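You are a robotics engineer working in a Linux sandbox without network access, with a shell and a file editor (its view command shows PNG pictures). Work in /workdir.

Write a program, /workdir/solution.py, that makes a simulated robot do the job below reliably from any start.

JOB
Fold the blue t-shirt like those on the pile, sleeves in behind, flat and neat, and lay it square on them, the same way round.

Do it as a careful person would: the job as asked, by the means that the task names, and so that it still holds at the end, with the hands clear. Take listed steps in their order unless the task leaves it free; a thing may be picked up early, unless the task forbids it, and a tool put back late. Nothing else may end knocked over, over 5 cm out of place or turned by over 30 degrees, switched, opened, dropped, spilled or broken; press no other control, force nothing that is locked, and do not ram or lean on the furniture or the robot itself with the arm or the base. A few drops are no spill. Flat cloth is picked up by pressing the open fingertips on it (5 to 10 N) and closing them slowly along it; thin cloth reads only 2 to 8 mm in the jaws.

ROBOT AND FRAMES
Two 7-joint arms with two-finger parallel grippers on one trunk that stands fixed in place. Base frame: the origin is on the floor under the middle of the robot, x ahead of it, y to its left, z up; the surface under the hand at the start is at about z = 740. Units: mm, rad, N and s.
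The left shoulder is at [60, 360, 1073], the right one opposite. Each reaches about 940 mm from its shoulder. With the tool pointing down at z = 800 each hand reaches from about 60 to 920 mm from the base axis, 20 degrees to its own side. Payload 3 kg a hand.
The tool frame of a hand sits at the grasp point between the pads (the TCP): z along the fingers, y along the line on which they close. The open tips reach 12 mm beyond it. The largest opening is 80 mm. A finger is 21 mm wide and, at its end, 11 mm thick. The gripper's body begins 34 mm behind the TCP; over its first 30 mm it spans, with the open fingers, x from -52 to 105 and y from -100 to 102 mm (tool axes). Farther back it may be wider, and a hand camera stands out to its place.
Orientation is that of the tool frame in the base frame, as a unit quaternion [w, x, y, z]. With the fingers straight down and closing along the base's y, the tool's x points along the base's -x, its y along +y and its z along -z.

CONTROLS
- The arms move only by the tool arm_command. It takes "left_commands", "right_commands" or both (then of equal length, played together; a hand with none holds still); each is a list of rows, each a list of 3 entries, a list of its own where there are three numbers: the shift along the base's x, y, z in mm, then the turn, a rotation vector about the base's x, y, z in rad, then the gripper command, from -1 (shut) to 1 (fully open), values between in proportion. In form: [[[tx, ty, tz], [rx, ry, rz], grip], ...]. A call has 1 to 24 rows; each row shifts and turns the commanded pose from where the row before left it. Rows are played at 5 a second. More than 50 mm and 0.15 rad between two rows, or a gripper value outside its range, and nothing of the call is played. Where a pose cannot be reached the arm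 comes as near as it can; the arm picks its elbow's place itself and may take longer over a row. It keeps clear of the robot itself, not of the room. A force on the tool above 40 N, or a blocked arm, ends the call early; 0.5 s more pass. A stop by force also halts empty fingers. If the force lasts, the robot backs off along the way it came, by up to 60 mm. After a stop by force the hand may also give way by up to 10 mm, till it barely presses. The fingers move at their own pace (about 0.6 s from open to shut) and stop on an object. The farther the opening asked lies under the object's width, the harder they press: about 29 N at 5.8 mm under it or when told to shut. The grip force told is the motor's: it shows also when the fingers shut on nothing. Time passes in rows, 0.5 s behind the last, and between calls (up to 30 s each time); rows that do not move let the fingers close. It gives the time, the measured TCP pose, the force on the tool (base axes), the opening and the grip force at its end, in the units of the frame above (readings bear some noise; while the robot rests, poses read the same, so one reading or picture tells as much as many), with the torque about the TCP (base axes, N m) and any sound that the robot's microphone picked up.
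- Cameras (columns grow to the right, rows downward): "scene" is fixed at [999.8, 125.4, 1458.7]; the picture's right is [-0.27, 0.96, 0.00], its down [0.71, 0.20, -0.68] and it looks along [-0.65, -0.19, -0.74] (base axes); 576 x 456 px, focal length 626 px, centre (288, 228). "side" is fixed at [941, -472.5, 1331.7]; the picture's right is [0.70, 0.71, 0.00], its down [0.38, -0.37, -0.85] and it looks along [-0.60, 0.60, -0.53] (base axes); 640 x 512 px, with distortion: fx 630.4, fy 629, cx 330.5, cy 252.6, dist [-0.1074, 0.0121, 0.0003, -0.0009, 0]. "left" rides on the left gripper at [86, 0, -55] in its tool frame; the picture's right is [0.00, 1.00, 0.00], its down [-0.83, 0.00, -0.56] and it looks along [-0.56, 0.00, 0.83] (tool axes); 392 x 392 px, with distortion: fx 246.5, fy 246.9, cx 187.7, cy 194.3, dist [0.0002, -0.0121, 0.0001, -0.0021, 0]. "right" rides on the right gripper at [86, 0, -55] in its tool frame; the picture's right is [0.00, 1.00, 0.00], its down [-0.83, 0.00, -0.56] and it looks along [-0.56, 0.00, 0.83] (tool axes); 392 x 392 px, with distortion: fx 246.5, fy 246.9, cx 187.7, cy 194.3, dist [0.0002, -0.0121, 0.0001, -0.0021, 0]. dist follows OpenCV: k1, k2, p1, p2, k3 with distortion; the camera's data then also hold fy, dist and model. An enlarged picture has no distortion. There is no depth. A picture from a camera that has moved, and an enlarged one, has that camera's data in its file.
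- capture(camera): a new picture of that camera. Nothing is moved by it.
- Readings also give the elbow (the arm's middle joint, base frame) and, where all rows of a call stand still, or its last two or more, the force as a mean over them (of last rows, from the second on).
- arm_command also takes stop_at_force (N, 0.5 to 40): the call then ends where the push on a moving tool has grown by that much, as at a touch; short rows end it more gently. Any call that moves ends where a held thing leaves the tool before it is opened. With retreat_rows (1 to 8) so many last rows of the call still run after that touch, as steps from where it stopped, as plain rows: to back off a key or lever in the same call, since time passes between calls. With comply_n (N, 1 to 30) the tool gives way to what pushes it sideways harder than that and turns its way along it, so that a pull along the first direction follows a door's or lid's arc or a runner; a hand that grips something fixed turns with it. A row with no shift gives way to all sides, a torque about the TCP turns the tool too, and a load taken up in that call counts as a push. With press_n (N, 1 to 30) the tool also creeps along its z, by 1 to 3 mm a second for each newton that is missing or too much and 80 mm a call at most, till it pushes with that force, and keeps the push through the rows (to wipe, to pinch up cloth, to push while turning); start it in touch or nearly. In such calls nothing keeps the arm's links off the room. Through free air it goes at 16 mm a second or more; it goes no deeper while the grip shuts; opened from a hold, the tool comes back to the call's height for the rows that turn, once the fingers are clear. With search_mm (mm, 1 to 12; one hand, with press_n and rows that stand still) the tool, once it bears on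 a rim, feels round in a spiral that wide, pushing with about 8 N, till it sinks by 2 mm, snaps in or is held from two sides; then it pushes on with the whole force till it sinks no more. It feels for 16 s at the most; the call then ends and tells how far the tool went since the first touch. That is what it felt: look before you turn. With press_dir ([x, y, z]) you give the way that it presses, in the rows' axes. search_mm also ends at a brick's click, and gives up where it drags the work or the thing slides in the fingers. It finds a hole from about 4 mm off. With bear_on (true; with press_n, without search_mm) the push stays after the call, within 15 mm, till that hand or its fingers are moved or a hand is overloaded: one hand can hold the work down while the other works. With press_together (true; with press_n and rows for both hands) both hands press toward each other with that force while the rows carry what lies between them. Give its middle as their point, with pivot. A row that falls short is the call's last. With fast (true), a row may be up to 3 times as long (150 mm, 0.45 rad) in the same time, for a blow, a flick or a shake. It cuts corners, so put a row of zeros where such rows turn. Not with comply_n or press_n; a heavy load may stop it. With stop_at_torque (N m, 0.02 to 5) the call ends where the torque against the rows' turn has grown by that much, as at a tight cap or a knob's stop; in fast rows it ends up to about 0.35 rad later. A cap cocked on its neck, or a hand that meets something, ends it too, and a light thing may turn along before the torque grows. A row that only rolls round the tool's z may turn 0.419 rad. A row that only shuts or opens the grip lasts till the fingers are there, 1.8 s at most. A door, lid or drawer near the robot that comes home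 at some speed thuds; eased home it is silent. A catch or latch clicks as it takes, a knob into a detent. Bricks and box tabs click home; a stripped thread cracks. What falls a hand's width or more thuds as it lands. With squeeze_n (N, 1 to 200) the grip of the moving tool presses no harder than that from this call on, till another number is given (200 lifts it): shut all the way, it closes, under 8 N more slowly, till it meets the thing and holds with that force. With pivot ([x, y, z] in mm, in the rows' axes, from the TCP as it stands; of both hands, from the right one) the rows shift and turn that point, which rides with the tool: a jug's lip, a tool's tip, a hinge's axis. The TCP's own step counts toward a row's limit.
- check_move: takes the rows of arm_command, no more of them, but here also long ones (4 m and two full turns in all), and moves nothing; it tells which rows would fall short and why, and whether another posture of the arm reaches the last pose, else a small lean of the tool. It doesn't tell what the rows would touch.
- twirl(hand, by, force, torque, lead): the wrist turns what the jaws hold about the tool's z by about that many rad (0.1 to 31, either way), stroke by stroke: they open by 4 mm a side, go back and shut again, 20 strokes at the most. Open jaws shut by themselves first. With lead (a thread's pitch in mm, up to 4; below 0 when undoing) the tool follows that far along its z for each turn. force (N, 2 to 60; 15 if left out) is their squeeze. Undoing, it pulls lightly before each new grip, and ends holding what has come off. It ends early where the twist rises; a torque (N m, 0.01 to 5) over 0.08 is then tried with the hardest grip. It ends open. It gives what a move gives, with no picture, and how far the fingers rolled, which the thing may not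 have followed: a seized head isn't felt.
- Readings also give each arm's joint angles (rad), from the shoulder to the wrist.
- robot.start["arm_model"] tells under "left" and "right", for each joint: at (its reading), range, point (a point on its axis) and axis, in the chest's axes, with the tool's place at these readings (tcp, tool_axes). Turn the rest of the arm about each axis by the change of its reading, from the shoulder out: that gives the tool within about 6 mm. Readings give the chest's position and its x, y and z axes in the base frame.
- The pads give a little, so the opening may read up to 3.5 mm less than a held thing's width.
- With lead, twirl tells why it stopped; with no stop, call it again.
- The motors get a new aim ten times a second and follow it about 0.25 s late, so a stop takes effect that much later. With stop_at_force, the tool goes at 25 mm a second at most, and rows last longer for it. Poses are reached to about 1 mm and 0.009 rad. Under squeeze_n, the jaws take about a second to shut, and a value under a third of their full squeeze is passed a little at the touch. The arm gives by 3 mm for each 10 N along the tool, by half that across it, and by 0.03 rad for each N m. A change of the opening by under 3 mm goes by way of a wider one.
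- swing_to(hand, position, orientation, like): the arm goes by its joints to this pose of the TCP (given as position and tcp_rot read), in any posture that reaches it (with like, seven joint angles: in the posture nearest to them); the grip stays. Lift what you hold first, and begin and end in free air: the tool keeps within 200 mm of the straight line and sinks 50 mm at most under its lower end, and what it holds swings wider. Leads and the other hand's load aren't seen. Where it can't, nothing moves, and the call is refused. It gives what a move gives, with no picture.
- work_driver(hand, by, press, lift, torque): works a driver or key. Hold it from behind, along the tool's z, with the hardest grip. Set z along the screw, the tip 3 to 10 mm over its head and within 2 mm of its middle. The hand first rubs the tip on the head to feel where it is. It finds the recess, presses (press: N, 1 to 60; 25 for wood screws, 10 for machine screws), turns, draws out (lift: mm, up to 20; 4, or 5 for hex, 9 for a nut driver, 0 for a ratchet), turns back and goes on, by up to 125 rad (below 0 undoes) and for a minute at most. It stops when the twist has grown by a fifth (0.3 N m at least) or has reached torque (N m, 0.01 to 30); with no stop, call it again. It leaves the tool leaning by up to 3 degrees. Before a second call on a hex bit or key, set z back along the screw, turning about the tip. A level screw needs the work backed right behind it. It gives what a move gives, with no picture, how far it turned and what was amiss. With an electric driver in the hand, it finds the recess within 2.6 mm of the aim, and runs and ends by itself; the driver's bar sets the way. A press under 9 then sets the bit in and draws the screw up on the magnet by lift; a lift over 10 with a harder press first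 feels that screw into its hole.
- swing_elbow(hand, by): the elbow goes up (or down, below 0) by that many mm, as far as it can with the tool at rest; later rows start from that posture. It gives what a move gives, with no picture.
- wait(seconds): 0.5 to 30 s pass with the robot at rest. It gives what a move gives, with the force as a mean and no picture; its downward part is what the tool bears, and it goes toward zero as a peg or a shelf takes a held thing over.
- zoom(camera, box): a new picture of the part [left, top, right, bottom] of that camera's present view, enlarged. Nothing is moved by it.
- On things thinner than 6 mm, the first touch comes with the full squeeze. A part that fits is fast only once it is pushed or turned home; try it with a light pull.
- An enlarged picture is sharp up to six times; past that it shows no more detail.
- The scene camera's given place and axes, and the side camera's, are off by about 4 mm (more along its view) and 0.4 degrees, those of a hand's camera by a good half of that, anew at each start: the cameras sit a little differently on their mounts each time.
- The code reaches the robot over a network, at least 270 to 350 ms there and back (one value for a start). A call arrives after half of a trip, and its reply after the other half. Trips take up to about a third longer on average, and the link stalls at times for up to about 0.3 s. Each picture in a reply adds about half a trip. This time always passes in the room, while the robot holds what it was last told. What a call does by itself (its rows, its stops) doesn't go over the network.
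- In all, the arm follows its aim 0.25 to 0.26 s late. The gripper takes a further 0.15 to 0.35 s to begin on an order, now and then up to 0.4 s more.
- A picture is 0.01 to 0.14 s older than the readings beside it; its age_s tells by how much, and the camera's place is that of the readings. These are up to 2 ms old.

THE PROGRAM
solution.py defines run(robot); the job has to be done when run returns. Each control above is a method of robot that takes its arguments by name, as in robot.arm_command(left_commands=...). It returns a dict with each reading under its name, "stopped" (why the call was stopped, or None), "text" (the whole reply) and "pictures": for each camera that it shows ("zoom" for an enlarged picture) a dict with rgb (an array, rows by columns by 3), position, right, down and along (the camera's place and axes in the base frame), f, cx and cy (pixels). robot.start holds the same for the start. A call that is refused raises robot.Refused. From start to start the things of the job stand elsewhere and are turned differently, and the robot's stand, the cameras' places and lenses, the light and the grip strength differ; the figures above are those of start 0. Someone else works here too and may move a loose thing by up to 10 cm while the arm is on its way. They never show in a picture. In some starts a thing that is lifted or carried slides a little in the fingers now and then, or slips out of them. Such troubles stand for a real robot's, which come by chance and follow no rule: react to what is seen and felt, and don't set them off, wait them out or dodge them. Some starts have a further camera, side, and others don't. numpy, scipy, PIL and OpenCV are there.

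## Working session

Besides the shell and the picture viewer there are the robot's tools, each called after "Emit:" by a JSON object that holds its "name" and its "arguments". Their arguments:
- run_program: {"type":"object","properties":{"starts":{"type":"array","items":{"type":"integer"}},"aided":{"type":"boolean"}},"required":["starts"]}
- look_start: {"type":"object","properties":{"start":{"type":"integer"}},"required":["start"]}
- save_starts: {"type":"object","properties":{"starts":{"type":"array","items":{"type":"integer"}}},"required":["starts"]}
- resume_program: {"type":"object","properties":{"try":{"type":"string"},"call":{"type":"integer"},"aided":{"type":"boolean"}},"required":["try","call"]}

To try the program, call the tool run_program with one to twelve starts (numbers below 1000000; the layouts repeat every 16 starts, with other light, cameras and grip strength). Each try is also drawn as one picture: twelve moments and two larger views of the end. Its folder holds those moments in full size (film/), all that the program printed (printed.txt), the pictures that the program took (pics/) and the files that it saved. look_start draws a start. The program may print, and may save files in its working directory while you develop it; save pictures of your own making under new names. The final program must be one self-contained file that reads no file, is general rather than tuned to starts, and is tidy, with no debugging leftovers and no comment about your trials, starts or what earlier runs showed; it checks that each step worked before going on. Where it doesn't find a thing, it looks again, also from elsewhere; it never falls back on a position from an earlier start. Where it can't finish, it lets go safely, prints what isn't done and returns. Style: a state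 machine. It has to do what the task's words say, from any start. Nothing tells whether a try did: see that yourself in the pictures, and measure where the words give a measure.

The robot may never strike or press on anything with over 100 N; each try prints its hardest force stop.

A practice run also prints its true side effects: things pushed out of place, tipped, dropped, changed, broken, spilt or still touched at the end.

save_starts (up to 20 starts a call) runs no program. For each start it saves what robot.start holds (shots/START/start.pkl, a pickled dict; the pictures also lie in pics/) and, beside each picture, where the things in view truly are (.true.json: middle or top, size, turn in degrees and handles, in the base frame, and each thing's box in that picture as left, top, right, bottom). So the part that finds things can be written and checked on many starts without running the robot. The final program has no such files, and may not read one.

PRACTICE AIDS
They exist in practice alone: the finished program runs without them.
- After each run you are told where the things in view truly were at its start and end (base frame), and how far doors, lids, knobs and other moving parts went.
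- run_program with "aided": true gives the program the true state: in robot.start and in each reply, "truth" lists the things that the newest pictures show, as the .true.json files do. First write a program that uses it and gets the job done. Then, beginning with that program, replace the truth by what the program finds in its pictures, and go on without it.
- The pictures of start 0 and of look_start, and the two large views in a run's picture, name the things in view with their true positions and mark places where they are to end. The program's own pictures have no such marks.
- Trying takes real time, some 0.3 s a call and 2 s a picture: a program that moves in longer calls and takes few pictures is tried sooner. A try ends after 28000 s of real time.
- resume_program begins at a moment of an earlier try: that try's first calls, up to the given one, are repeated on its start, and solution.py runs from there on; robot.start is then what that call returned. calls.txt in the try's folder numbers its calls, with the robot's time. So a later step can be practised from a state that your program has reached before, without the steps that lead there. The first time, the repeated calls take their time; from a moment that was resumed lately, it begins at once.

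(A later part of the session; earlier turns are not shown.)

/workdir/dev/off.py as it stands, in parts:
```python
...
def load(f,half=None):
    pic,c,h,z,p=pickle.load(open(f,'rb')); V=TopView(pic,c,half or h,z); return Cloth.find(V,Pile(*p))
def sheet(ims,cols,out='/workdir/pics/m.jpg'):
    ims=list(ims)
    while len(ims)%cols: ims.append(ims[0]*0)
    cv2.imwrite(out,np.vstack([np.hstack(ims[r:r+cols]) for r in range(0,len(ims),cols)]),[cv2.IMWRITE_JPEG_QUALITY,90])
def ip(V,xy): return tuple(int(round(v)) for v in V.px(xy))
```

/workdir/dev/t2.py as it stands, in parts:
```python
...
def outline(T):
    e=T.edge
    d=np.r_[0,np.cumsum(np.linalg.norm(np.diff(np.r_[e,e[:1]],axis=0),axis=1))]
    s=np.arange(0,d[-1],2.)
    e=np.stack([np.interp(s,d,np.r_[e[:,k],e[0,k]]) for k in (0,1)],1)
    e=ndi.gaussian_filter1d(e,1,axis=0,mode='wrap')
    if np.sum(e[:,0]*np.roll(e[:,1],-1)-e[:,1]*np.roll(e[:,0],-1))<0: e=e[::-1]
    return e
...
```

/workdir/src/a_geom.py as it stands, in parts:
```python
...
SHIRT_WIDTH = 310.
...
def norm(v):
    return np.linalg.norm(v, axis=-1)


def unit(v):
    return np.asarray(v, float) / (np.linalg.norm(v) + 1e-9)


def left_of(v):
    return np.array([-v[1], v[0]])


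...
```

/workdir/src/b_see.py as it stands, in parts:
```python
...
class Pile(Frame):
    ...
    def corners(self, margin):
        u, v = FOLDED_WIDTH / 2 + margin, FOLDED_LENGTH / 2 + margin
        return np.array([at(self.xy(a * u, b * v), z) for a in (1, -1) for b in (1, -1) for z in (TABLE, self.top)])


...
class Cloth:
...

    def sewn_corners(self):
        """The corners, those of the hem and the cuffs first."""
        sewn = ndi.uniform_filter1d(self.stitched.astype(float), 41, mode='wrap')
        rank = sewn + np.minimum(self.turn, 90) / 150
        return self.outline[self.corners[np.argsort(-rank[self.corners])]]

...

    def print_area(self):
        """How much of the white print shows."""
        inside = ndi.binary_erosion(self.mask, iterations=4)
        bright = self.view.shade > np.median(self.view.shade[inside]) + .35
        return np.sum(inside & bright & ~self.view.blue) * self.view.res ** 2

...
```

```bash
cd /workdir && cat src/d_job.py
```

```text
# ----------------------------------------------------------------- the job

PARK = {hand: (np.array([380., 460. * SIDE[hand], 1050.]), tool()) for hand in HANDS}
PINCH = FLOOR + 1.3        # TCP height at which the fingertips press on thin cloth
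MOST_STEPS = 60


def other(hand):
    return 'right' if hand == 'left' else 'left'


def viewpoint(hand, centre, height):
    """A pose from which a hand's camera looks down on a place as steeply as the arm allows."""
    for pitch in range(22, -21, -2):
        back = 1.15 * height * np.tan(np.radians(23 - pitch))
        pose = camera_pose([max(centre[0] - back, 330), centre[1], TABLE + height], pitch)
        if stretch_of(hand, *pose) < 680:
            break
    return pose


class Job:
    """A state machine: each state does one step and returns the next state."""

    def __init__(self, robot):
        self.arms = Arms(robot)
        self.pile = self.cloth = self.frame = None
        self.near = self.far = self.centre_y = None
        self.laid = None
        self.tip = None
        self.relays = 0
        self.undone = 'the shirt is not folded'

    def run(self):
        state = self.survey
        for _ in range(MOST_STEPS):
            try:
                state = state()
            except Trouble as trouble:
                state = self.recover(trouble)
            if state is None:
                return
        self.give_up()

    # ---- looking

    def top_view(self, hand, centre, height, z=TABLE + 6):
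        self.arms.travel({hand: viewpoint(hand, centre, height), other(hand): PARK[other(hand)]})
        return TopView(self.arms.picture(hand), centre, height, z, res=2.)

    def sharp_view(self, hand, coarse, points):
        """An enlarged top view of the part of the present picture that holds these points."""
        col, row = project(coarse.pic, np.c_[points, np.full(len(points), coarse.z)])
        size = len(coarse.pic['rgb'])
        half = min(max(np.ptp(col), np.ptp(row)) / 2 + 10, size / 2)
        middle = np.clip([col.min() + col.max(), row.min() + row.max()], 2 * half, 2 * (size - half)) / 2
        pic = self.arms.picture(hand, np.r_[middle - half, middle + half])
        return TopView(pic, (points.min(0) + points.max(0)) / 2, np.ptp(points, axis=0).max() / 2 + 30, coarse.z)

    def look(self, centre=None, height=560., z=TABLE + 6):
        """Find the shirt, from elsewhere if it is not wholly in the first picture."""
        middle = np.array([self.near + 200, self.centre_y])
        places = [middle if centre is None else centre, middle, middle + [0, -400], middle + [0, 300]]
        for _ in range(7):
            if not places:
                break
            place = places.pop(0)
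            hand = 'left' if place[1] > -60 else 'right'
            view = self.top_view(hand, place, height, z)
            cloth = Cloth.find(view, self.pile)
            height = 600.
            if cloth and cloth.whole():
                self.cloth = Cloth.find(self.sharp_view(hand, view, cloth.outline), self.pile) or cloth
                return self.cloth
            if cloth:
                places.insert(0, (cloth.points.min(0) + cloth.points.max(0)) / 2)
        raise Trouble('the shirt is not in sight')

    def look_at_pile(self):
        view = self.top_view('right', self.pile.origin, 400., self.pile.top - 4)
        pile = find_pile(view)
        if pile.score < .6:
            raise Trouble('the pile is not in sight')
        self.pile = Pile(pile.origin, pile.up, self.pile.top, pile.score)

    # ---- states: finding things

    def survey(self):
        """Find the pile, the table's near edge and the free depth behind it."""
        arms, top = self.arms, TABLE + 2 * FOLDED_HEIGHT
        places = {'left': [400, 200, 1330], 'right': [400, -340, 1330]}
        pics = []
        for pitch in (22, 2):
            arms.travel({hand: camera_pose(places[hand], pitch) for hand in HANDS})
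            pics += [arms.picture(hand) for hand in HANDS]
        piles = [find_pile(TopView(pic, pic['position'][:2] + [150, 0], 520, top - 4, 2.)) for pic in pics]
        pile = max(piles, key=lambda p: p.score)
        if pile.score < .6:
            raise Trouble('the pile is not in sight')
        self.pile = Pile(pile.origin, pile.up, top, pile.score)
        runs = []
        for pic, way in ((pics[0], -1.), (pics[2], 1.)):
            view = TopView(pic, [600, 150], 600, TABLE, 2.)
            blue = ndi.binary_dilation(ndi.binary_fill_holes(view.blue), iterations=16)
            start = np.array([pile.origin[0], 130.])
            runs.append(start[0] + way * free_run(view, start, np.array([way, 0]), np.arange(-200, 200, 8.), blue))
        self.edge = np.nanmedian(runs[0]) - 10
        self.far = np.nanpercentile(np.r_[runs[1], 1200], 10) - 40
        self.near = max(self.edge + 28, 325)
        self.centre_y = np.clip(pile.origin[1] + 440, 20, 180)
        blue = view.grid[view.blue & ~view.silhouette(self.pile.corners(30))]
        self.look(np.median(blue, axis=0) if len(blue) else None, 400.)
        return self.choose

    def inspect(self):
        self.look()
        return self.choose

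    def choose(self):
        """Decide from the last look how to get the shirt flat, face down, with its hem toward the robot."""
        cloth, laid, self.laid = self.cloth, self.laid, None
        hem = cloth.hem() if cloth.area > 70e3 else None
        if hem:
            a, b = hem
            face_up = cloth.print_area() > 150
            self.face_up = face_up
            frame = cloth.axis(Frame((a + b) / 2, left_of(b - a)), (50, 220), (120, 185))
            if frame and (not face_up or VARIANT['under']) and self.lies_ready(frame):
                self.frame, self.side = frame, 1
                return self.fold_under if face_up else self.fold_side
            self.tips = (b, a) if face_up else (a, b)
            if VARIANT['under'] and self.tips[0][1] < self.tips[1][1]:
                self.tips = self.tips[::-1]
            if self.tips[0][1] > self.tips[1][1] - 30:
                self.up = left_of(unit(b - a))
                return self.lay_by_hem
            self.tip = cloth.extreme([-.6, -1])
            return self.hang
        if laid == 'spread' and cloth.area > 70e3:
            tip = cloth.extreme([1, 0])
            ends = cloth.extreme([-.3, 1]), cloth.extreme([-.3, -1])
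            end = max(ends, key=lambda e: norm(e - tip))
            self.tips, self.drop = (tip, cloth.extreme(unit(end - tip))), 355.
            return self.spread
        if laid == 'hang':
            self.tip = cloth.farthest_from(self.let_go_at)
            self.tips, self.drop = (self.tip, cloth.farthest_from(self.tip)), 330.
            return self.spread if norm(self.tips[0] - self.tips[1]) > 400 else self.hang
        tips = [t for t in cloth.sewn_corners() if any(in_reach(hand, t) for hand in HANDS)]
        self.tip = tips[0] if tips else cloth.extreme([-1, 0])
        return self.hang

    def lies_ready(self, frame):
        """Whether the shirt lies flat at the work place, with both sleeves out."""
        low, high, hem, collar = self.cloth.extent(frame)
        placed = abs(frame.yaw) < 15 and norm(frame.origin - [self.near, self.centre_y]) < 60
        self.relays += placed
        spread = collar - hem > SHIRT_LENGTH - 25 and min(-low, high) > SHIRT_WIDTH / 2 + 45
        return placed and (spread or self.relays > 2)

    # ---- states: spreading the shirt

    def hang(self):
        """Hang the shirt from one tip and lay it out as a strip, so that the opposite tip comes free."""
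        arms = self.arms
        grip, way = self.cloth.grip_at(self.tip, 18)
        hand = 'left' if norm(grip - SHOULDER['left'][:2]) < 780 and in_reach('left', grip) else 'right'
        if not in_reach(hand, grip):
            hand = min(HANDS, key=lambda h: abs(norm(grip - SHOULDER[h][:2]) - 560))
        arms.travel({other(hand): PARK[other(hand)]})
        rot = tool(easy_yaw(hand, grip, heading(way) - 90 * VARIANT['across']))
        arms.pinch({hand: reaching(hand, at(grip, PINCH), rot, 20)}, 45)
        x, side = max(self.edge + 170, 450), SIDE[hand]
        start, end = self.centre_y - 200 * side, self.centre_y + (290 if side > 0 else -250)
        top = np.array([x, start, TABLE + 550])
        arms.move({hand: [reaching(hand, p, rot) for p in ((at(grip, TABLE + 120) + top) / 2, top)]}, 90)
        path = [(x, start + 30 * side, TABLE + 480), (x, start + 190 * side, TABLE + 340),
                (x, end - 50 * side, TABLE + 60), (x, end, TABLE + 28)]
        arms.move({hand: [reaching(hand, p, rot) for p in path]}, 60)
        arms.release([hand])
        self.laid, self.let_go_at = 'hang', np.array([x, end])
        return self.inspect

    def pair(self, half, rots, path):
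        """The route of both hands side by side through points (x, z, forward lean)."""
        return {hand: [reaching(hand, [x, self.centre_y + SIDE[hand] * half, z], lean(rots[hand], [1, 0], tilt))
                       for x, z, tilt in path] for hand in HANDS}

    def first_feasible(self, plans):
        """The first of the plans (pinch poses, route with the cloth) that the arms can follow, or None."""
        for grips, carry in plans:
            route = self.arms.approach(grips)
            if self.arms.can({hand: route[hand] + [grips[hand]] + carry[hand] for hand in grips}):
                return grips, carry
        return None

    def spread(self):
        """Take two tips, pull the shirt taut between them and lay it down toward the robot."""
        arms, drop = self.arms, self.drop
        tips = dict(zip(HANDS, sorted(self.tips, key=lambda t: -t[1])))
        found = {hand: self.cloth.grip_at(tips[hand], 16) for hand in HANDS}
        span = found['left'][0] - found['right'][0]
        near = self.near + 28
        start = min(near + drop + 20, self.far)

        def plans():
            for turns in ((0, 0), (-30, 30), (30, -30), (-60, 60), (60, -60)):
                grips, rots = {}, {}
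                for (hand, (grip, way)), turn in zip(found.items(), turns):
                    yaw = easy_yaw(hand, grip, heading(way) - 90 * VARIANT['across'] + turn)
                    grips[hand] = reaching(hand, at(grip, PINCH), tool(yaw), 20)
                    rots[hand] = tool(SIDE[hand] * np.clip(SIDE[hand] * (yaw + 90 - heading(span)), -110, 40))
                middle = (found['left'][0][0] + found['right'][0][0] + 2 * start) / 4
                self.rots = rots
                yield grips, self.pair(norm(span) / 2, rots, [(middle, TABLE + .6 * drop, 0), (start, TABLE + drop + 40, 0)])

        plan = self.first_feasible(plans())
        if plan is None:
            self.tip = self.tips[0]
            return self.hang
        arms.pinch(plan[0], 45)
        arms.move(plan[1], 75)
        half = arms.pull_taut(min(160, 560 - norm(span))) / 2
        path = [(start - 10, TABLE + drop - 20, 0), (near + 60, TABLE + 55, 0), (near, TABLE + 28, 0)]
        arms.move(self.pair(half, self.rots, path), 55)
        arms.release(HANDS)
        self.laid = 'spread'
        return self.inspect

    def lay_by_hem(self):
        """Hang the shirt from the corners of its hem and draw it flat over the table."""
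        arms, length = self.arms, SHIRT_LENGTH - 5
        along = unit(self.tips[0] - self.tips[1])
        points = {hand: tip - 13 * SIDE[hand] * along + VARIANT['inset'] * self.up for hand, tip in zip(HANDS, self.tips)}
        rot = tool(heading(along) - 90)
        grips = {hand: reaching(hand, at(points[hand], PINCH), rot, 15) for hand in HANDS}
        rots = dict.fromkeys(HANDS, tool())
        start = min(self.near + length + 70, self.far)
        middle = (points['left'][0] + points['right'][0]) / 2
        lift = self.pair(norm(points['left'] - points['right']) / 2, rots,
                         [(middle, TABLE + .6 * length, 0), (start, TABLE + length + 50, 20)])
        if not self.first_feasible([(grips, lift)]):
            self.tip = self.tips[0]
            return self.hang
        arms.pinch(grips, 40)
        arms.move(lift, 75)
        half = arms.pull_taut(70) / 2
        self.at_hang()
        path = [(start - 45, TABLE + length - 45, 20), (self.near + length - 65, TABLE + length - 60, 20),
                (self.near + 50, TABLE + 50, 20), (self.near, TABLE + 22, 20)]
        arms.move(self.pair(half, rots, path), 55)
        arms.release(HANDS)
        return self.inspect

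    def at_hang(self):
        pass

    # ---- states: folding

    def arc(self, hand, point, rot, way, radius, rise, z, tilt=0.):
        """Poses that carry a point over a fold line which lies `radius` from it along `way`."""
        return [reaching(hand, at(point + way * radius * (1 - np.cos(a)), z + rise * radius * np.sin(a)),
                         lean(rot, -way, tilt * a / np.pi), 25)
                for a in np.radians([30, 60, 90, 120, 150, 168, 180])]

    def fold_side(self):
        """Turn one side of the shirt, with its sleeve, over onto the back."""
        arms, cloth, frame, side = self.arms, self.cloth, self.frame, self.side
        far = 'left' if side > 0 else 'right'
        near = other(far)
        crease, inward = FOLDED_WIDTH / 2 - 3, -side * frame.left
        u, v = frame.uv(cloth.outline)
        sleeve, _ = cloth.grip_at(cloth.outline[np.argmax(np.where(v > 200, side * u + .2 * v, -np.inf))], 14)
        low, high, hem, _ = cloth.extent(frame, along=(-40, 45))
        corner = frame.xy((high if side > 0 else low) - 8 * side, hem + 26)
        z = FLOOR + (12 if side > 0 else 15)

        def radius(point):
            return side * frame.uv(point)[0] - crease

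        def plans():
            for back in (0, 12, 22):
                rots = {far: tool(frame.yaw), near: tool(frame.yaw - 90 * SIDE[near])}
                grips = {far: reaching(far, at(sleeve, PINCH), rots[far], 20),
                         near: (at(corner, PINCH), lean(rots[near], -inward, back))}
                yield grips, {far: self.arc(far, sleeve, rots[far], inward, radius(sleeve), .65, z),
                              near: self.arc(near, corner, grips[near][1], inward, radius(corner), .8, z, 24 - back)}

        plan = None if VARIANT['single'] else self.first_feasible(plans())
        if plan:
            arms.pinch(plan[0], 40)
            arms.move(plan[1])
            arms.release(HANDS)
        else:
            for hand, point, yaw, rise, tilt in ((near, corner, -90 * SIDE[near], .8, 24), (far, sleeve, 0, .65, 0)):
                rot = tool(frame.yaw + yaw)
                arms.travel({other(hand): PARK[other(hand)]})
                arms.pinch({hand: reaching(hand, at(point, PINCH), rot, 20)}, 40)
                arms.move({hand: self.arc(hand, point, rot, inward, radius(point), rise, z, tilt)})
                arms.release([hand])
        return self.check_side

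    def fold_under(self):
        arms, cloth, frame, side = self.arms, self.cloth, self.frame, self.side
        far = 'left' if side > 0 else 'right'
        near = other(far)
        w = side * (FOLDED_WIDTH / 2 - 5)
        _, _, hem, top = cloth.extent(frame, across=(w - 8, w + 8))
        points = {near: frame.xy(w, hem + 16), far: frame.xy(w, top - 20)}
        rot = tool(frame.yaw)

        def route(path):
            return {h: [reaching(h, at(p + side * du * frame.left, PINCH + dz), rot, 25) for du, dz in path] for h, p in points.items()}
        arms.pinch({h: reaching(h, at(p, PINCH), rot, 20) for h, p in points.items()}, 40)
        arms.move(route([(-60, 90), (-130, 175)]), 60)
        arms.move(route([(-128, 130), (-70, 50), (-5, 16), (0, 8)]))
        arms.release(HANDS)
        return self.check_side

    def check_side(self):
        cloth = self.look(z=TABLE + 8)
        if self.side > 0:
            self.side = -1
            return self.fold_under if self.face_up else self.fold_side
        self.frame = cloth.axis(self.frame, (30, 370), (60, 125)) or self.frame
        return self.place if self.face_up else self.fold_half

    def fold_half(self):
        """Bring the hem up to the collar."""
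        arms, frame = self.arms, self.frame
        _, _, hem, collar = self.cloth.extent(frame)
        crease = collar - FOLDED_LENGTH + 4

        def plans(hands):
            for half, tilt in ((62, 12), (62, 20), (72, 12)) if len(hands) == 2 else ((0, 0),):
                grips, carry = {}, {}
                for hand in hands:
                    point = frame.xy(SIDE[hand] * half, hem + 9)
                    rot = lean(tool(frame.yaw - 90 * SIDE[hand]), -SIDE[hand] * frame.left, tilt)
                    grips[hand] = at(point, PINCH + 1), rot
                    carry[hand] = self.arc(hand, point, rot, frame.up, crease - hem - 14, .7, FLOOR + 24)
                yield grips, carry

        plan = (None if VARIANT['single'] else self.first_feasible(plans(HANDS))) or self.first_feasible(plans(['left']))
        if plan is None:
            raise Trouble('the hem is out of reach')
        arms.pinch(plan[0], 36)
        arms.move(plan[1], 60)
        arms.release(plan[0])
        return self.check_half

    def check_half(self):
        self.look(self.frame.xy(0, 320), 420., TABLE + 16)
        return self.place

    def place(self):
        """Take the folded shirt by its crease and lay it on the pile, chest up."""
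        arms, frame = self.arms, self.frame
        low, high, crease, collar = self.cloth.extent(frame)
        self.look_at_pile()
        pile = self.pile
        if self.face_up:
            grip, turn, opening, z, toward = frame.xy((low + high) / 2, collar - 215), 0, 50, PINCH + 1, .6 * frame.up
        else:
            grip, turn, opening, z, toward = frame.xy((low + high) / 2, crease + 14), -180, 64, PINCH + 3, frame.up
        yaw = frame.yaw + 90
        end_yaw = pile.yaw + 90 + turn
        arms.pinch({'right': (at(grip, z), tool(yaw))}, opening)
        arms.move({'right': [reaching('right', at(grip + d * toward, TABLE + h), tool(yaw)) for d, h in ((25, 90), (100, 190), (160, 300))]})
        self.at_hang()
        a, b = grip + 160 * toward, pile.xy(0, 115)
        arms.move({'right': [reaching('right', at(a + (b - a) * f, TABLE + 300), tool(yaw + (end_yaw - yaw) * f)) for f in (.25, .5, .75, 1)]}, 50)
        self.at_hang()
        arms.move({'right': [reaching('right', at(pile.xy(0, v), pile.top + h), tool(end_yaw)) for v, h in ((112, 212), (80, 180), (-80, 50), (-105, 26))]})
        arms.release(['right'], 64)
        return self.check_pile

    def check_pile(self):
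        self.top_view('right', self.pile.origin, 400., self.pile.top + 16)
        return self.finish

    # ---- states: the ends

    def finish(self):
        self.arms.travel(PARK)

    def let_go(self):
        """Put down whatever the hands hold, on the table, and open them."""
        arms = self.arms
        holding = [hand for hand in HANDS if arms.holds(hand)]
        high = [hand for hand in holding if arms.pose[hand][0][2] > TABLE + 70]
        if high:
            arms.move({hand: [reaching(hand, [self.near + 120, self.centre_y + 130 * SIDE[hand], TABLE + 60], arms.pose[hand][1])]
                       for hand in high}, 55)
        arms.release(HANDS)

    def recover(self, trouble):
        self.reason, self.laid = str(trouble), None
        try:
            self.let_go()
        except Trouble:
            pass
        return self.survey if self.near is None else self.inspect

    def give_up(self):
        print('Not done:', self.undone)


def run(robot):
    Job(robot).run()
```

View /workdir/start0/pics/000_scene.png

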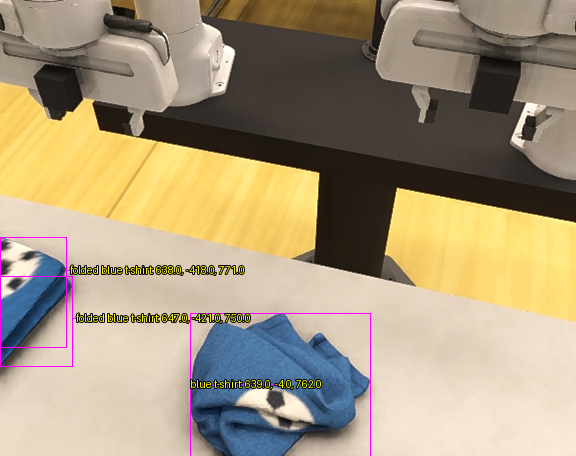

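```bash
cd /workdir && ls runs | tail -20 && cat dev/mock.py dev/sheet.py dev/off.py dev/t5.py && python3 dev/sheet.py 300 6 014 && ls runs/014_start0
```

```text
006_start15
007_start11
007_start14
007_start3
007_start7
008_start10
008_start3
009_start10
009_start3
010_start1
010_start3
010_start4
010_start7
011_start3
012_start1
013_start7
014_start0
014_start1
014_start3
014_start7
import os,sys,pickle,numpy as np,cv2
os.makedirs('/tmp/mock',exist_ok=True); os.chdir('/tmp/mock')
for f in os.listdir('.'): os.remove(f)
G={}; exec(compile(open('/workdir/solution.py').read(),'solution.py','exec'),G)
Rot=G['Rotation']
N=1600
def PX(xy): return (np.array([1400,800.])-np.asarray(xy))[...,::-1]
BLUE=(55,100,150)
def base():
    im=np.full((N,N,3),(200,192,180),'u1'); im[1400-315:]=(210,180,90); im[:1400-950,400:700]=110
    F=G['Frame']([528,-537],G['direction'](8))
    cv2.fillConvexPoly(im,PX([F.xy(a*91,b*109) for a,b in((1,1),(1,-1),(-1,-1),(-1,1))]).astype('i4'),BLUE)
    cv2.circle(im,tuple(int(v) for v in PX(F.xy(0,-50))),55,(220,215,205),-1)
    return im
def saved(f):
    im=base(); pic=pickle.load(open('/workdir/runs/'+f,'rb'))
    V=G['TopView'](pic,[600,0],400); m=G['ndi'].binary_fill_holes(V.blue); m[:,690:]=0
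    im[400:1200,400:1200][m]=V.rgb[m]; return im
def poly(P,o=(345,20),yaw=0,ball=None,hem=True):
    im=base(); F=G['Frame'](o,G['direction'](yaw))
    cv2.fillPoly(im,[PX([F.xy(u,v) for u,v in P]).astype('i4')],BLUE)
    if hem: cv2.line(im,*[tuple(int(v) for v in PX(F.xy(u,14))) for u in (max(p[0] for p in P if p[1]==0),min(p[0] for p in P if p[1]==0))],(40,75,115),3)
    if ball: cv2.circle(im,tuple(int(v) for v in PX(F.xy(0,ball))),55,(220,215,205),-1)
    return im
H=[(155,0),(160,260),(195,253),(241,335),(131,389),(48,425),(0,410)]; C=[(90,0),(90,405),(48,425),(0,410)]
mir=lambda P:[(-u,v) for u,v in P[::-1]]
def done():
    im=base(); return im
ball=275 if 'up' in sys.argv else None
stages=[saved('010_start1/a0_z.pkl'),saved('010_start1/a1_z.pkl'),saved('010_start1/b1_z.pkl'),saved('010_start1/b2_z.pkl'),poly(H+mir(H),ball=ball),poly(C+mir(H),ball=ball),poly(C+mir(C),ball=ball),poly([(90,207)]+C[1:]+mir(C[1:])+[(-90,207)],hem=False),done()]
class R:
    class Refused(Exception): pass
    def __init__(s):
        s.start=pickle.load(open('/workdir/shots/1/start.pkl','rb')); s.r=dict(s.start); s.k=0; s.g={'left':1,'right':1}; s.t=0; s.dirty=False
    def pose(s,h):
        w,x,y,z=s.r[h+'_tcp_rot']; return np.array(s.r[h+'_position']),Rot.from_quat([x,y,z,w])
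    def arm_command(s,fast=False,**k):
        s.r=dict(s.r,stopped=None,text=''); n=0
        for h in s.g:
            rows=k.get(h+'_commands')
            if not rows: continue
            assert len(rows)<=24 and n in (0,len(rows)); n=len(rows); p,R_=s.pose(h)
            for a,b,g in rows:
                assert np.linalg.norm(a)<=50*(1+2*fast) and np.linalg.norm(b)<=.15*(1+2*fast) and -1<=g<=1,(a,b,g)
                p=p+a; R_=Rot.from_rotvec(b)*R_
                if s.g[h]==-1 and g>-1: s.dirty=True
                s.g[h]=g
            x,y,z,w=R_.as_quat(); s.r[h+'_position']=p.tolist(); s.r[h+'_tcp_rot']=[w,x,y,z]; s.r[h+'_gripper_width']=max(4,40*(g+1))
        s.r['t']+=.9+.2*n; return s.r
    def check_move(s,**k):
        for v in k.values(): assert len(v)<=24
        return {'text':'every row is in reach'}
    def wait(s,seconds): return s.r
    def capture(s,camera,box=(0,0,392,392)):
        if camera not in s.g: return {'pictures':{camera:s.start['pictures'][camera]}}
        if s.dirty: s.k=min(s.k+1,len(stages)-1); s.dirty=False
        p,R_=s.pose(camera); k=392/(box[2]-box[0])
        pic=dict(position=p+R_.apply([86,0,-55]),right=R_.apply([0,1,0]),down=R_.apply([-.8274,0,-.5617]),along=R_.apply([-.5617,0,.8274]),f=246.5*k,cx=(190-box[0])*k,cy=(194-box[1])*k)
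        J,I=np.meshgrid(np.arange(392),np.arange(392)); d=pic['along']+((J-pic['cx'])/pic['f'])[...,None]*pic['right']+((I-pic['cy'])/pic['f'])[...,None]*pic['down']
        q=PX(pic['position'][:2]+d[...,:2]*((746-pic['position'][2])/d[...,2:])).astype('f')
        pic['rgb']=cv2.remap(stages[s.k],q[...,0],q[...,1],cv2.INTER_LINEAR)
        return {'pictures':{camera:pic,'zoom':pic}}
    def zoom(s,camera,box): return s.capture(camera,box)
G['run'](R())
print(''.join(l[:170].rstrip()+'\n' for l in open('log.txt') if not l.startswith('   [')))
import sys,glob,cv2,numpy as np
# usage: sheet.py size cols run...
size,cols=int(sys.argv[1]),int(sys.argv[2]); rows=[]
for r in sys.argv[3:]:
    r,*rng=r.split(':')
    for d in sorted(glob.glob(f'/workdir/runs/{r}*')):
        ims=[]
        for f in sorted(glob.glob(d+'/p[0-9]*.jpg')):
            n=int(f.split('/')[-1][1:].split('_')[0])
            if rng and not int(rng[0])<=n<=int(rng[1]): continue
            im=cv2.imread(f); k=size/max(im.shape); im=cv2.resize(im,None,fx=k,fy=k,interpolation=cv2.INTER_AREA if k<1 else cv2.INTER_CUBIC)
            im=cv2.copyMakeBorder(im,0,max(0,size-im.shape[0]),0,max(0,size-im.shape[1]),0)[:size,:size].copy()
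            cv2.putText(im,d.split('start')[-1]+'/'+str(n),(3,14),0,.5,(0,0,255),2); ims.append(im)
        while len(ims)%cols: ims.append(np.zeros((size,size,3),'u1'))
        rows+=[np.hstack(ims[i:i+cols]) for i in range(0,len(ims),cols)]
cv2.imwrite('/workdir/pics/m.jpg',np.vstack(rows),[cv2.IMWRITE_JPEG_QUALITY,88])
import pickle,glob,time,sys,os
for f in ('a_geom','b_see'): exec(open(f'/workdir/src/{f}.py').read())
np.set_printoptions(precision=1,suppress=True,linewidth=200)
def load(f,half=None):
    pic,c,h,z,p=pickle.load(open(f,'rb')); V=TopView(pic,c,half or h,z); return Cloth.find(V,Pile(*p))
def sheet(ims,cols,out='/workdir/pics/m.jpg'):
    ims=list(ims)
    while len(ims)%cols: ims.append(ims[0]*0)
    cv2.imwrite(out,np.vstack([np.hstack(ims[r:r+cols]) for r in range(0,len(ims),cols)]),[cv2.IMWRITE_JPEG_QUALITY,90])
def ip(V,xy): return tuple(int(round(v)) for v in V.px(xy))
exec(open('/workdir/dev/off.py').read())
ims=[]
for f in sorted(glob.glob('runs/014*/p01_look.pkl')):
    C=load(f,150); V=C.view; im=V.rgb[:,:,::-1].copy()
    for p,s in zip(C.outline,C.stitched):
        if s: cv2.circle(im,ip(V,p),1,(0,0,255),-1)
    for i,p in enumerate(C.sewn_corners()): cv2.putText(im,str(i),ip(V,p),0,.45,(0,160,0),1)
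    ims.append(cv2.resize(im,None,fx=1.6,fy=1.6,interpolation=cv2.INTER_CUBIC))
sheet(ims,4)
calls.txt
film
film.png
log.txt
p01_look.jpg
p01_look.pkl
p02_look.jpg
p02_look.pkl
p03_look.jpg
p03_look.pkl
p04_look.jpg
p04_look.pkl
p05_look.jpg
p05_look.pkl
p06_hang.jpg
p06_hang.pkl
p07_look.jpg
p07_look.pkl
p08_hang.jpg
p08_hang.pkl
p09_look.jpg
p09_look.pkl
p10_hang.jpg
p10_hang.pkl
p11_look.jpg
p11_look.pkl
p12_look.jpg
p12_look.pkl
p13_look.jpg
p13_look.pkl
p14_look.jpg
p14_look.pkl
p15_look.jpg
p15_look.pkl
p16_look.jpg
p16_look.pkl
p17_look.jpg
p17_look.pkl
p18_look.jpg
p18_look.pkl
p19_look.jpg
p19_look.pkl
p20_look.jpg
p20_look.pkl
p21_look.jpg
p21_look.pkl
p22_look.jpg
p22_look.pkl
p23_look.jpg
p23_look.pkl
p24_look.jpg
p24_look.pkl
pics
printed.txt
solution.py
```

View /workdir/pics/m.jpg

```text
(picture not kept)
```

```bash
cd /workdir && cat > dev/t6.py <<'E'
exec(open('/workdir/dev/off.py').read())
ims=[]
for f in ['runs/014_start0/p07_look.pkl','runs/014_start3/p07_look.pkl','runs/014_start1/p06_look.pkl','runs/014_start7/p17_look.pkl']:
    pic=pickle.load(open(f,'rb'))[0]
    im=pic['rgb'][:,:,::-1]; print(im.shape)
    ims.append(cv2.resize(im,(700,700),interpolation=cv2.INTER_CUBIC))
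sheet(ims,2)
E
python3 dev/t6.py; ls runs/014_start0/film runs/014_start3/film; grep -n "LAY_BY\|p07\|p06" runs/014_start0/log.txt | head
```

```text
(392, 392, 3)
(392, 392, 3)
(392, 392, 3)
(392, 392, 3)
runs/014_start0/film:
00_0s.png
01_22s.png
02_40s.png
03_59s.png
04_84s.png
05_106s.png
06_134s.png
07_163s.png
08_198s.png
09_235s.png
10_278s.png
11_318s.png

runs/014_start3/film:
00_0s.png
01_17s.png
02_43s.png
03_63s.png
04_81s.png
05_105s.png
06_131s.png
07_162s.png
08_194s.png
09_230s.png
10_288s.png
11_330s.png
56:LAY_BY_HEM t=106
66:   p07_look area 133820.0 print 0.0 mid [629.3  27.7] ext None
68:LAY_BY_HEM t=128
80:LAY_BY_HEM t=152
```

View /workdir/pics/m.jpg

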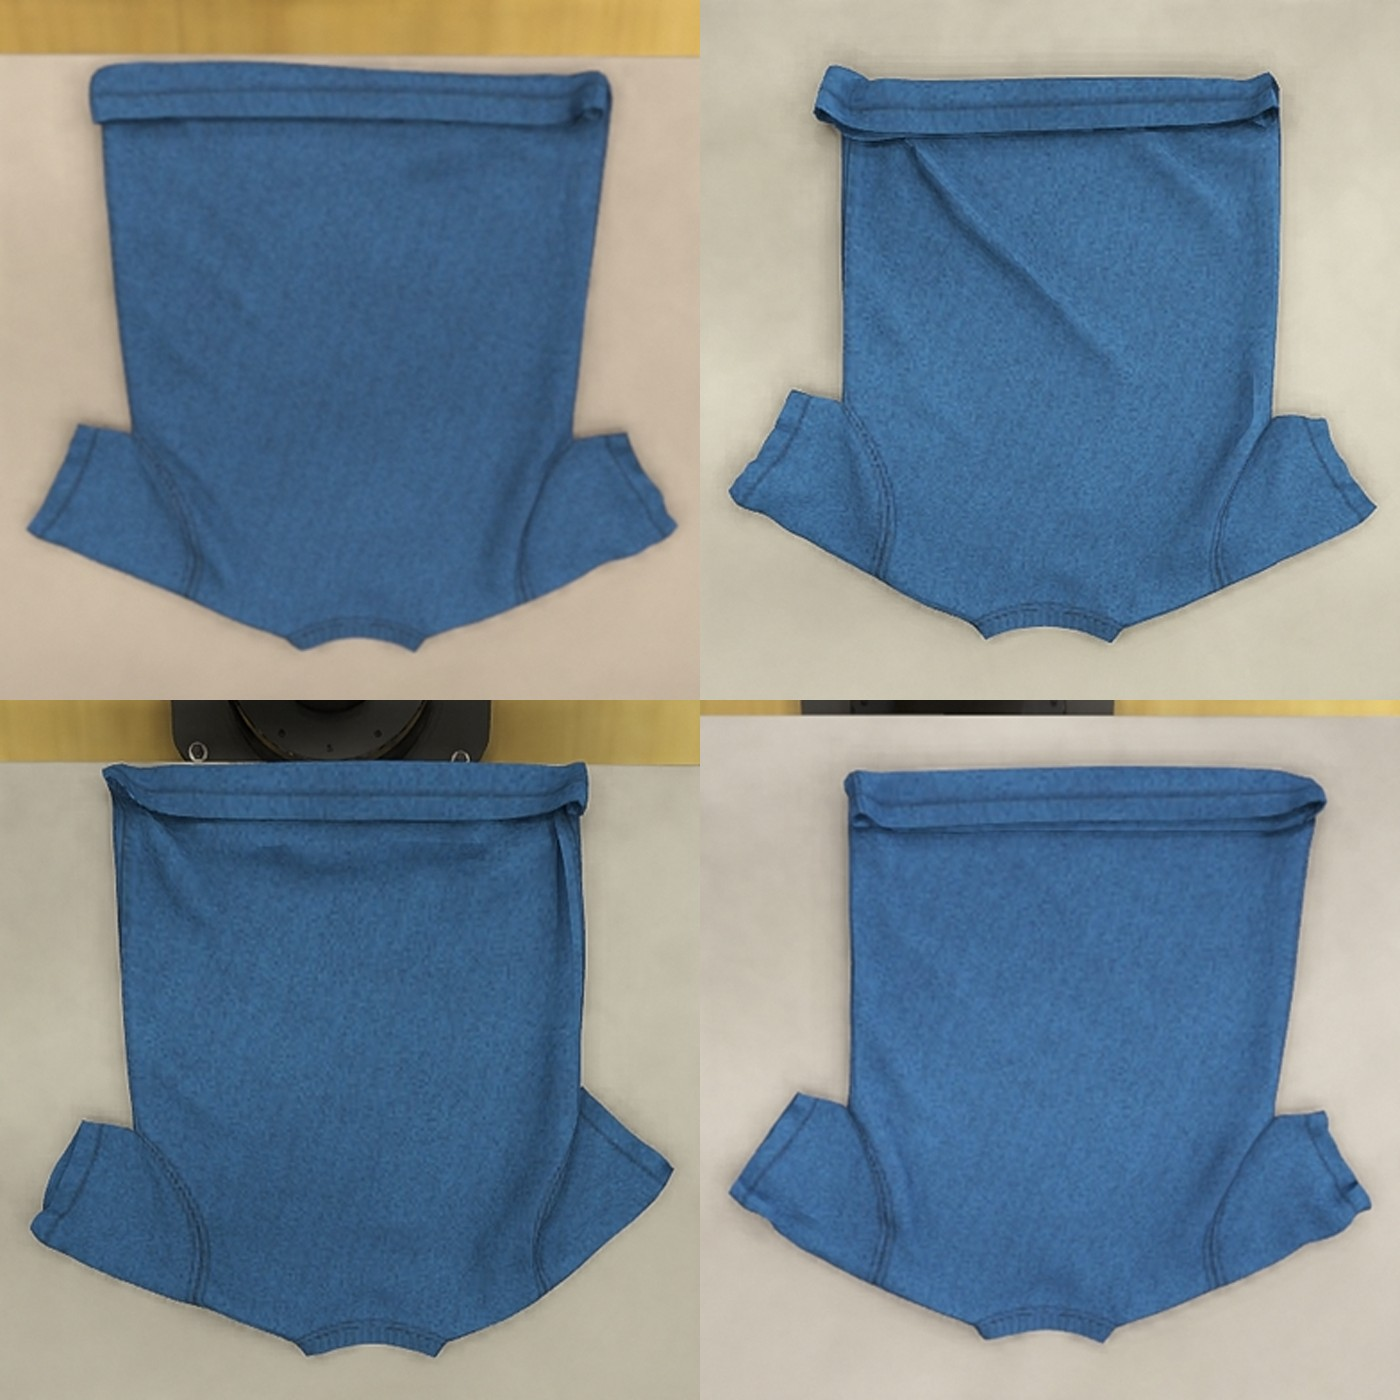

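```bash
cd /workdir && python3 - <<'E'
import re
s=open('src/b_see.py').read()
a=s.index("    def sewn_corners(self):"); b=s.index("    def print_area(self):")
s=s[:a]+'''    def sewn_edges(self, shortest, longest):
        """The straight stitched edges of such a length, the best first, as indices of their two corners."""
        found, count = [], len(self.outline)
        for i in self.corners:
            for j in self.corners:
                arc = np.arange(i, i + (j - i) % count + 1) % count
                chord = self.outline[j] - self.outline[i]
                length = norm(chord)
                if not shortest < length < longest or 2 * len(arc) > 1.15 * length:
                    continue
                bow = np.abs((self.outline[arc] - self.outline[i]) @ left_of(unit(chord))).max()
                sewn = self.stitched[arc].mean()
                if sewn > .55 and bow < 30:
                    found.append((sewn - bow / 100 + length / 200, i, j))
        return [edge[1:] for edge in sorted(found, reverse=True)]

    def sewn_corners(self):
        """The corners: those of the hem first, then those of the cuffs."""
        sewn = ndi.uniform_filter1d(self.stitched.astype(float), 41, mode='wrap')
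        rank = sewn + np.minimum(self.turn, 90) / 150
        rank[[corner for cuff in self.sewn_edges(60, 110) for corner in cuff]] -= .4
        return self.outline[self.corners[np.argsort(-rank[self.corners])]]

    def hem(self):
        """The two corners of the hem, counter-clockwise, if it lies free and straight."""
        edges = self.sewn_edges(.76 * SHIRT_WIDTH, 1.11 * SHIRT_WIDTH)
        return self.outline[list(edges[0])] if edges else None

'''+s[b:]
open('src/b_see.py','w').write(s)
E
cat > dev/t5.py <<'E'
exec(open('/workdir/dev/off.py').read())
ims=[]
for f in sorted(glob.glob('runs/01[4-9]*/p01_look.pkl')+glob.glob('runs/02*/p01_look.pkl'))[-12:]:
    C=load(f,150); V=C.view; im=V.rgb[:,:,::-1].copy()
    for p,s in zip(C.outline,C.stitched):
        if s: cv2.circle(im,ip(V,p),1,(0,0,255),-1)
    for i,p in enumerate(C.sewn_corners()): cv2.putText(im,str(i),ip(V,p),0,.45,(0,160,0),1)
    sewn = ndi.uniform_filter1d(C.stitched.astype(float), 41, mode='wrap')
    print(f,[(round(sewn[i],2),round(C.turn[i])) for i in C.corners], C.sewn_edges(60,110), C.corners)
    ims.append(cv2.resize(im,None,fx=1.6,fy=1.6,interpolation=cv2.INTER_CUBIC))
sheet(ims,4)
E
python3 dev/t5.py
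```

```text
runs/014_start0/p01_look.pkl [(np.float64(0.0), 74), (np.float64(0.34), 130), (np.float64(0.2), 47), (np.float64(0.0), 42), (np.float64(0.46), 78), (np.float64(0.76), 77), (np.float64(0.61), 74), (np.float64(0.0), 76), (np.float64(0.0), 77)] [(np.int64(201), np.int64(250))] [  1  35 140 167 201 250 289 342 421]
runs/014_start1/p01_look.pkl [(np.float64(0.0), 76), (np.float64(0.39), 131), (np.float64(0.44), 49), (np.float64(0.0), 44), (np.float64(0.46), 77), (np.float64(0.63), 78), (np.float64(0.59), 75), (np.float64(0.0), 79), (np.float64(0.0), 71)] [(np.int64(210), np.int64(259))] [ 10  44 151 179 210 259 300 354 430]
runs/014_start3/p01_look.pkl [(np.float64(0.0), 79), (np.float64(0.32), 131), (np.float64(0.39), 53), (np.float64(0.17), 42), (np.float64(0.0), 43), (np.float64(0.63), 78), (np.float64(0.8), 81), (np.float64(0.56), 76), (np.float64(0.0), 78), (np.float64(0.05), 63)] [(np.int64(200), np.int64(248))] [  0  36 142 159 168 200 248 288 341 419]
runs/014_start7/p01_look.pkl [(np.float64(0.27), 131), (np.float64(0.44), 49), (np.float64(0.1), 44), (np.float64(0.51), 78), (np.float64(0.76), 81), (np.float64(0.59), 77), (np.float64(0.0), 78), (np.float64(0.0), 63), (np.float64(0.0), 78)] [(np.int64(201), np.int64(248))] [ 35 141 162 201 248 289 343 421 479]
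```

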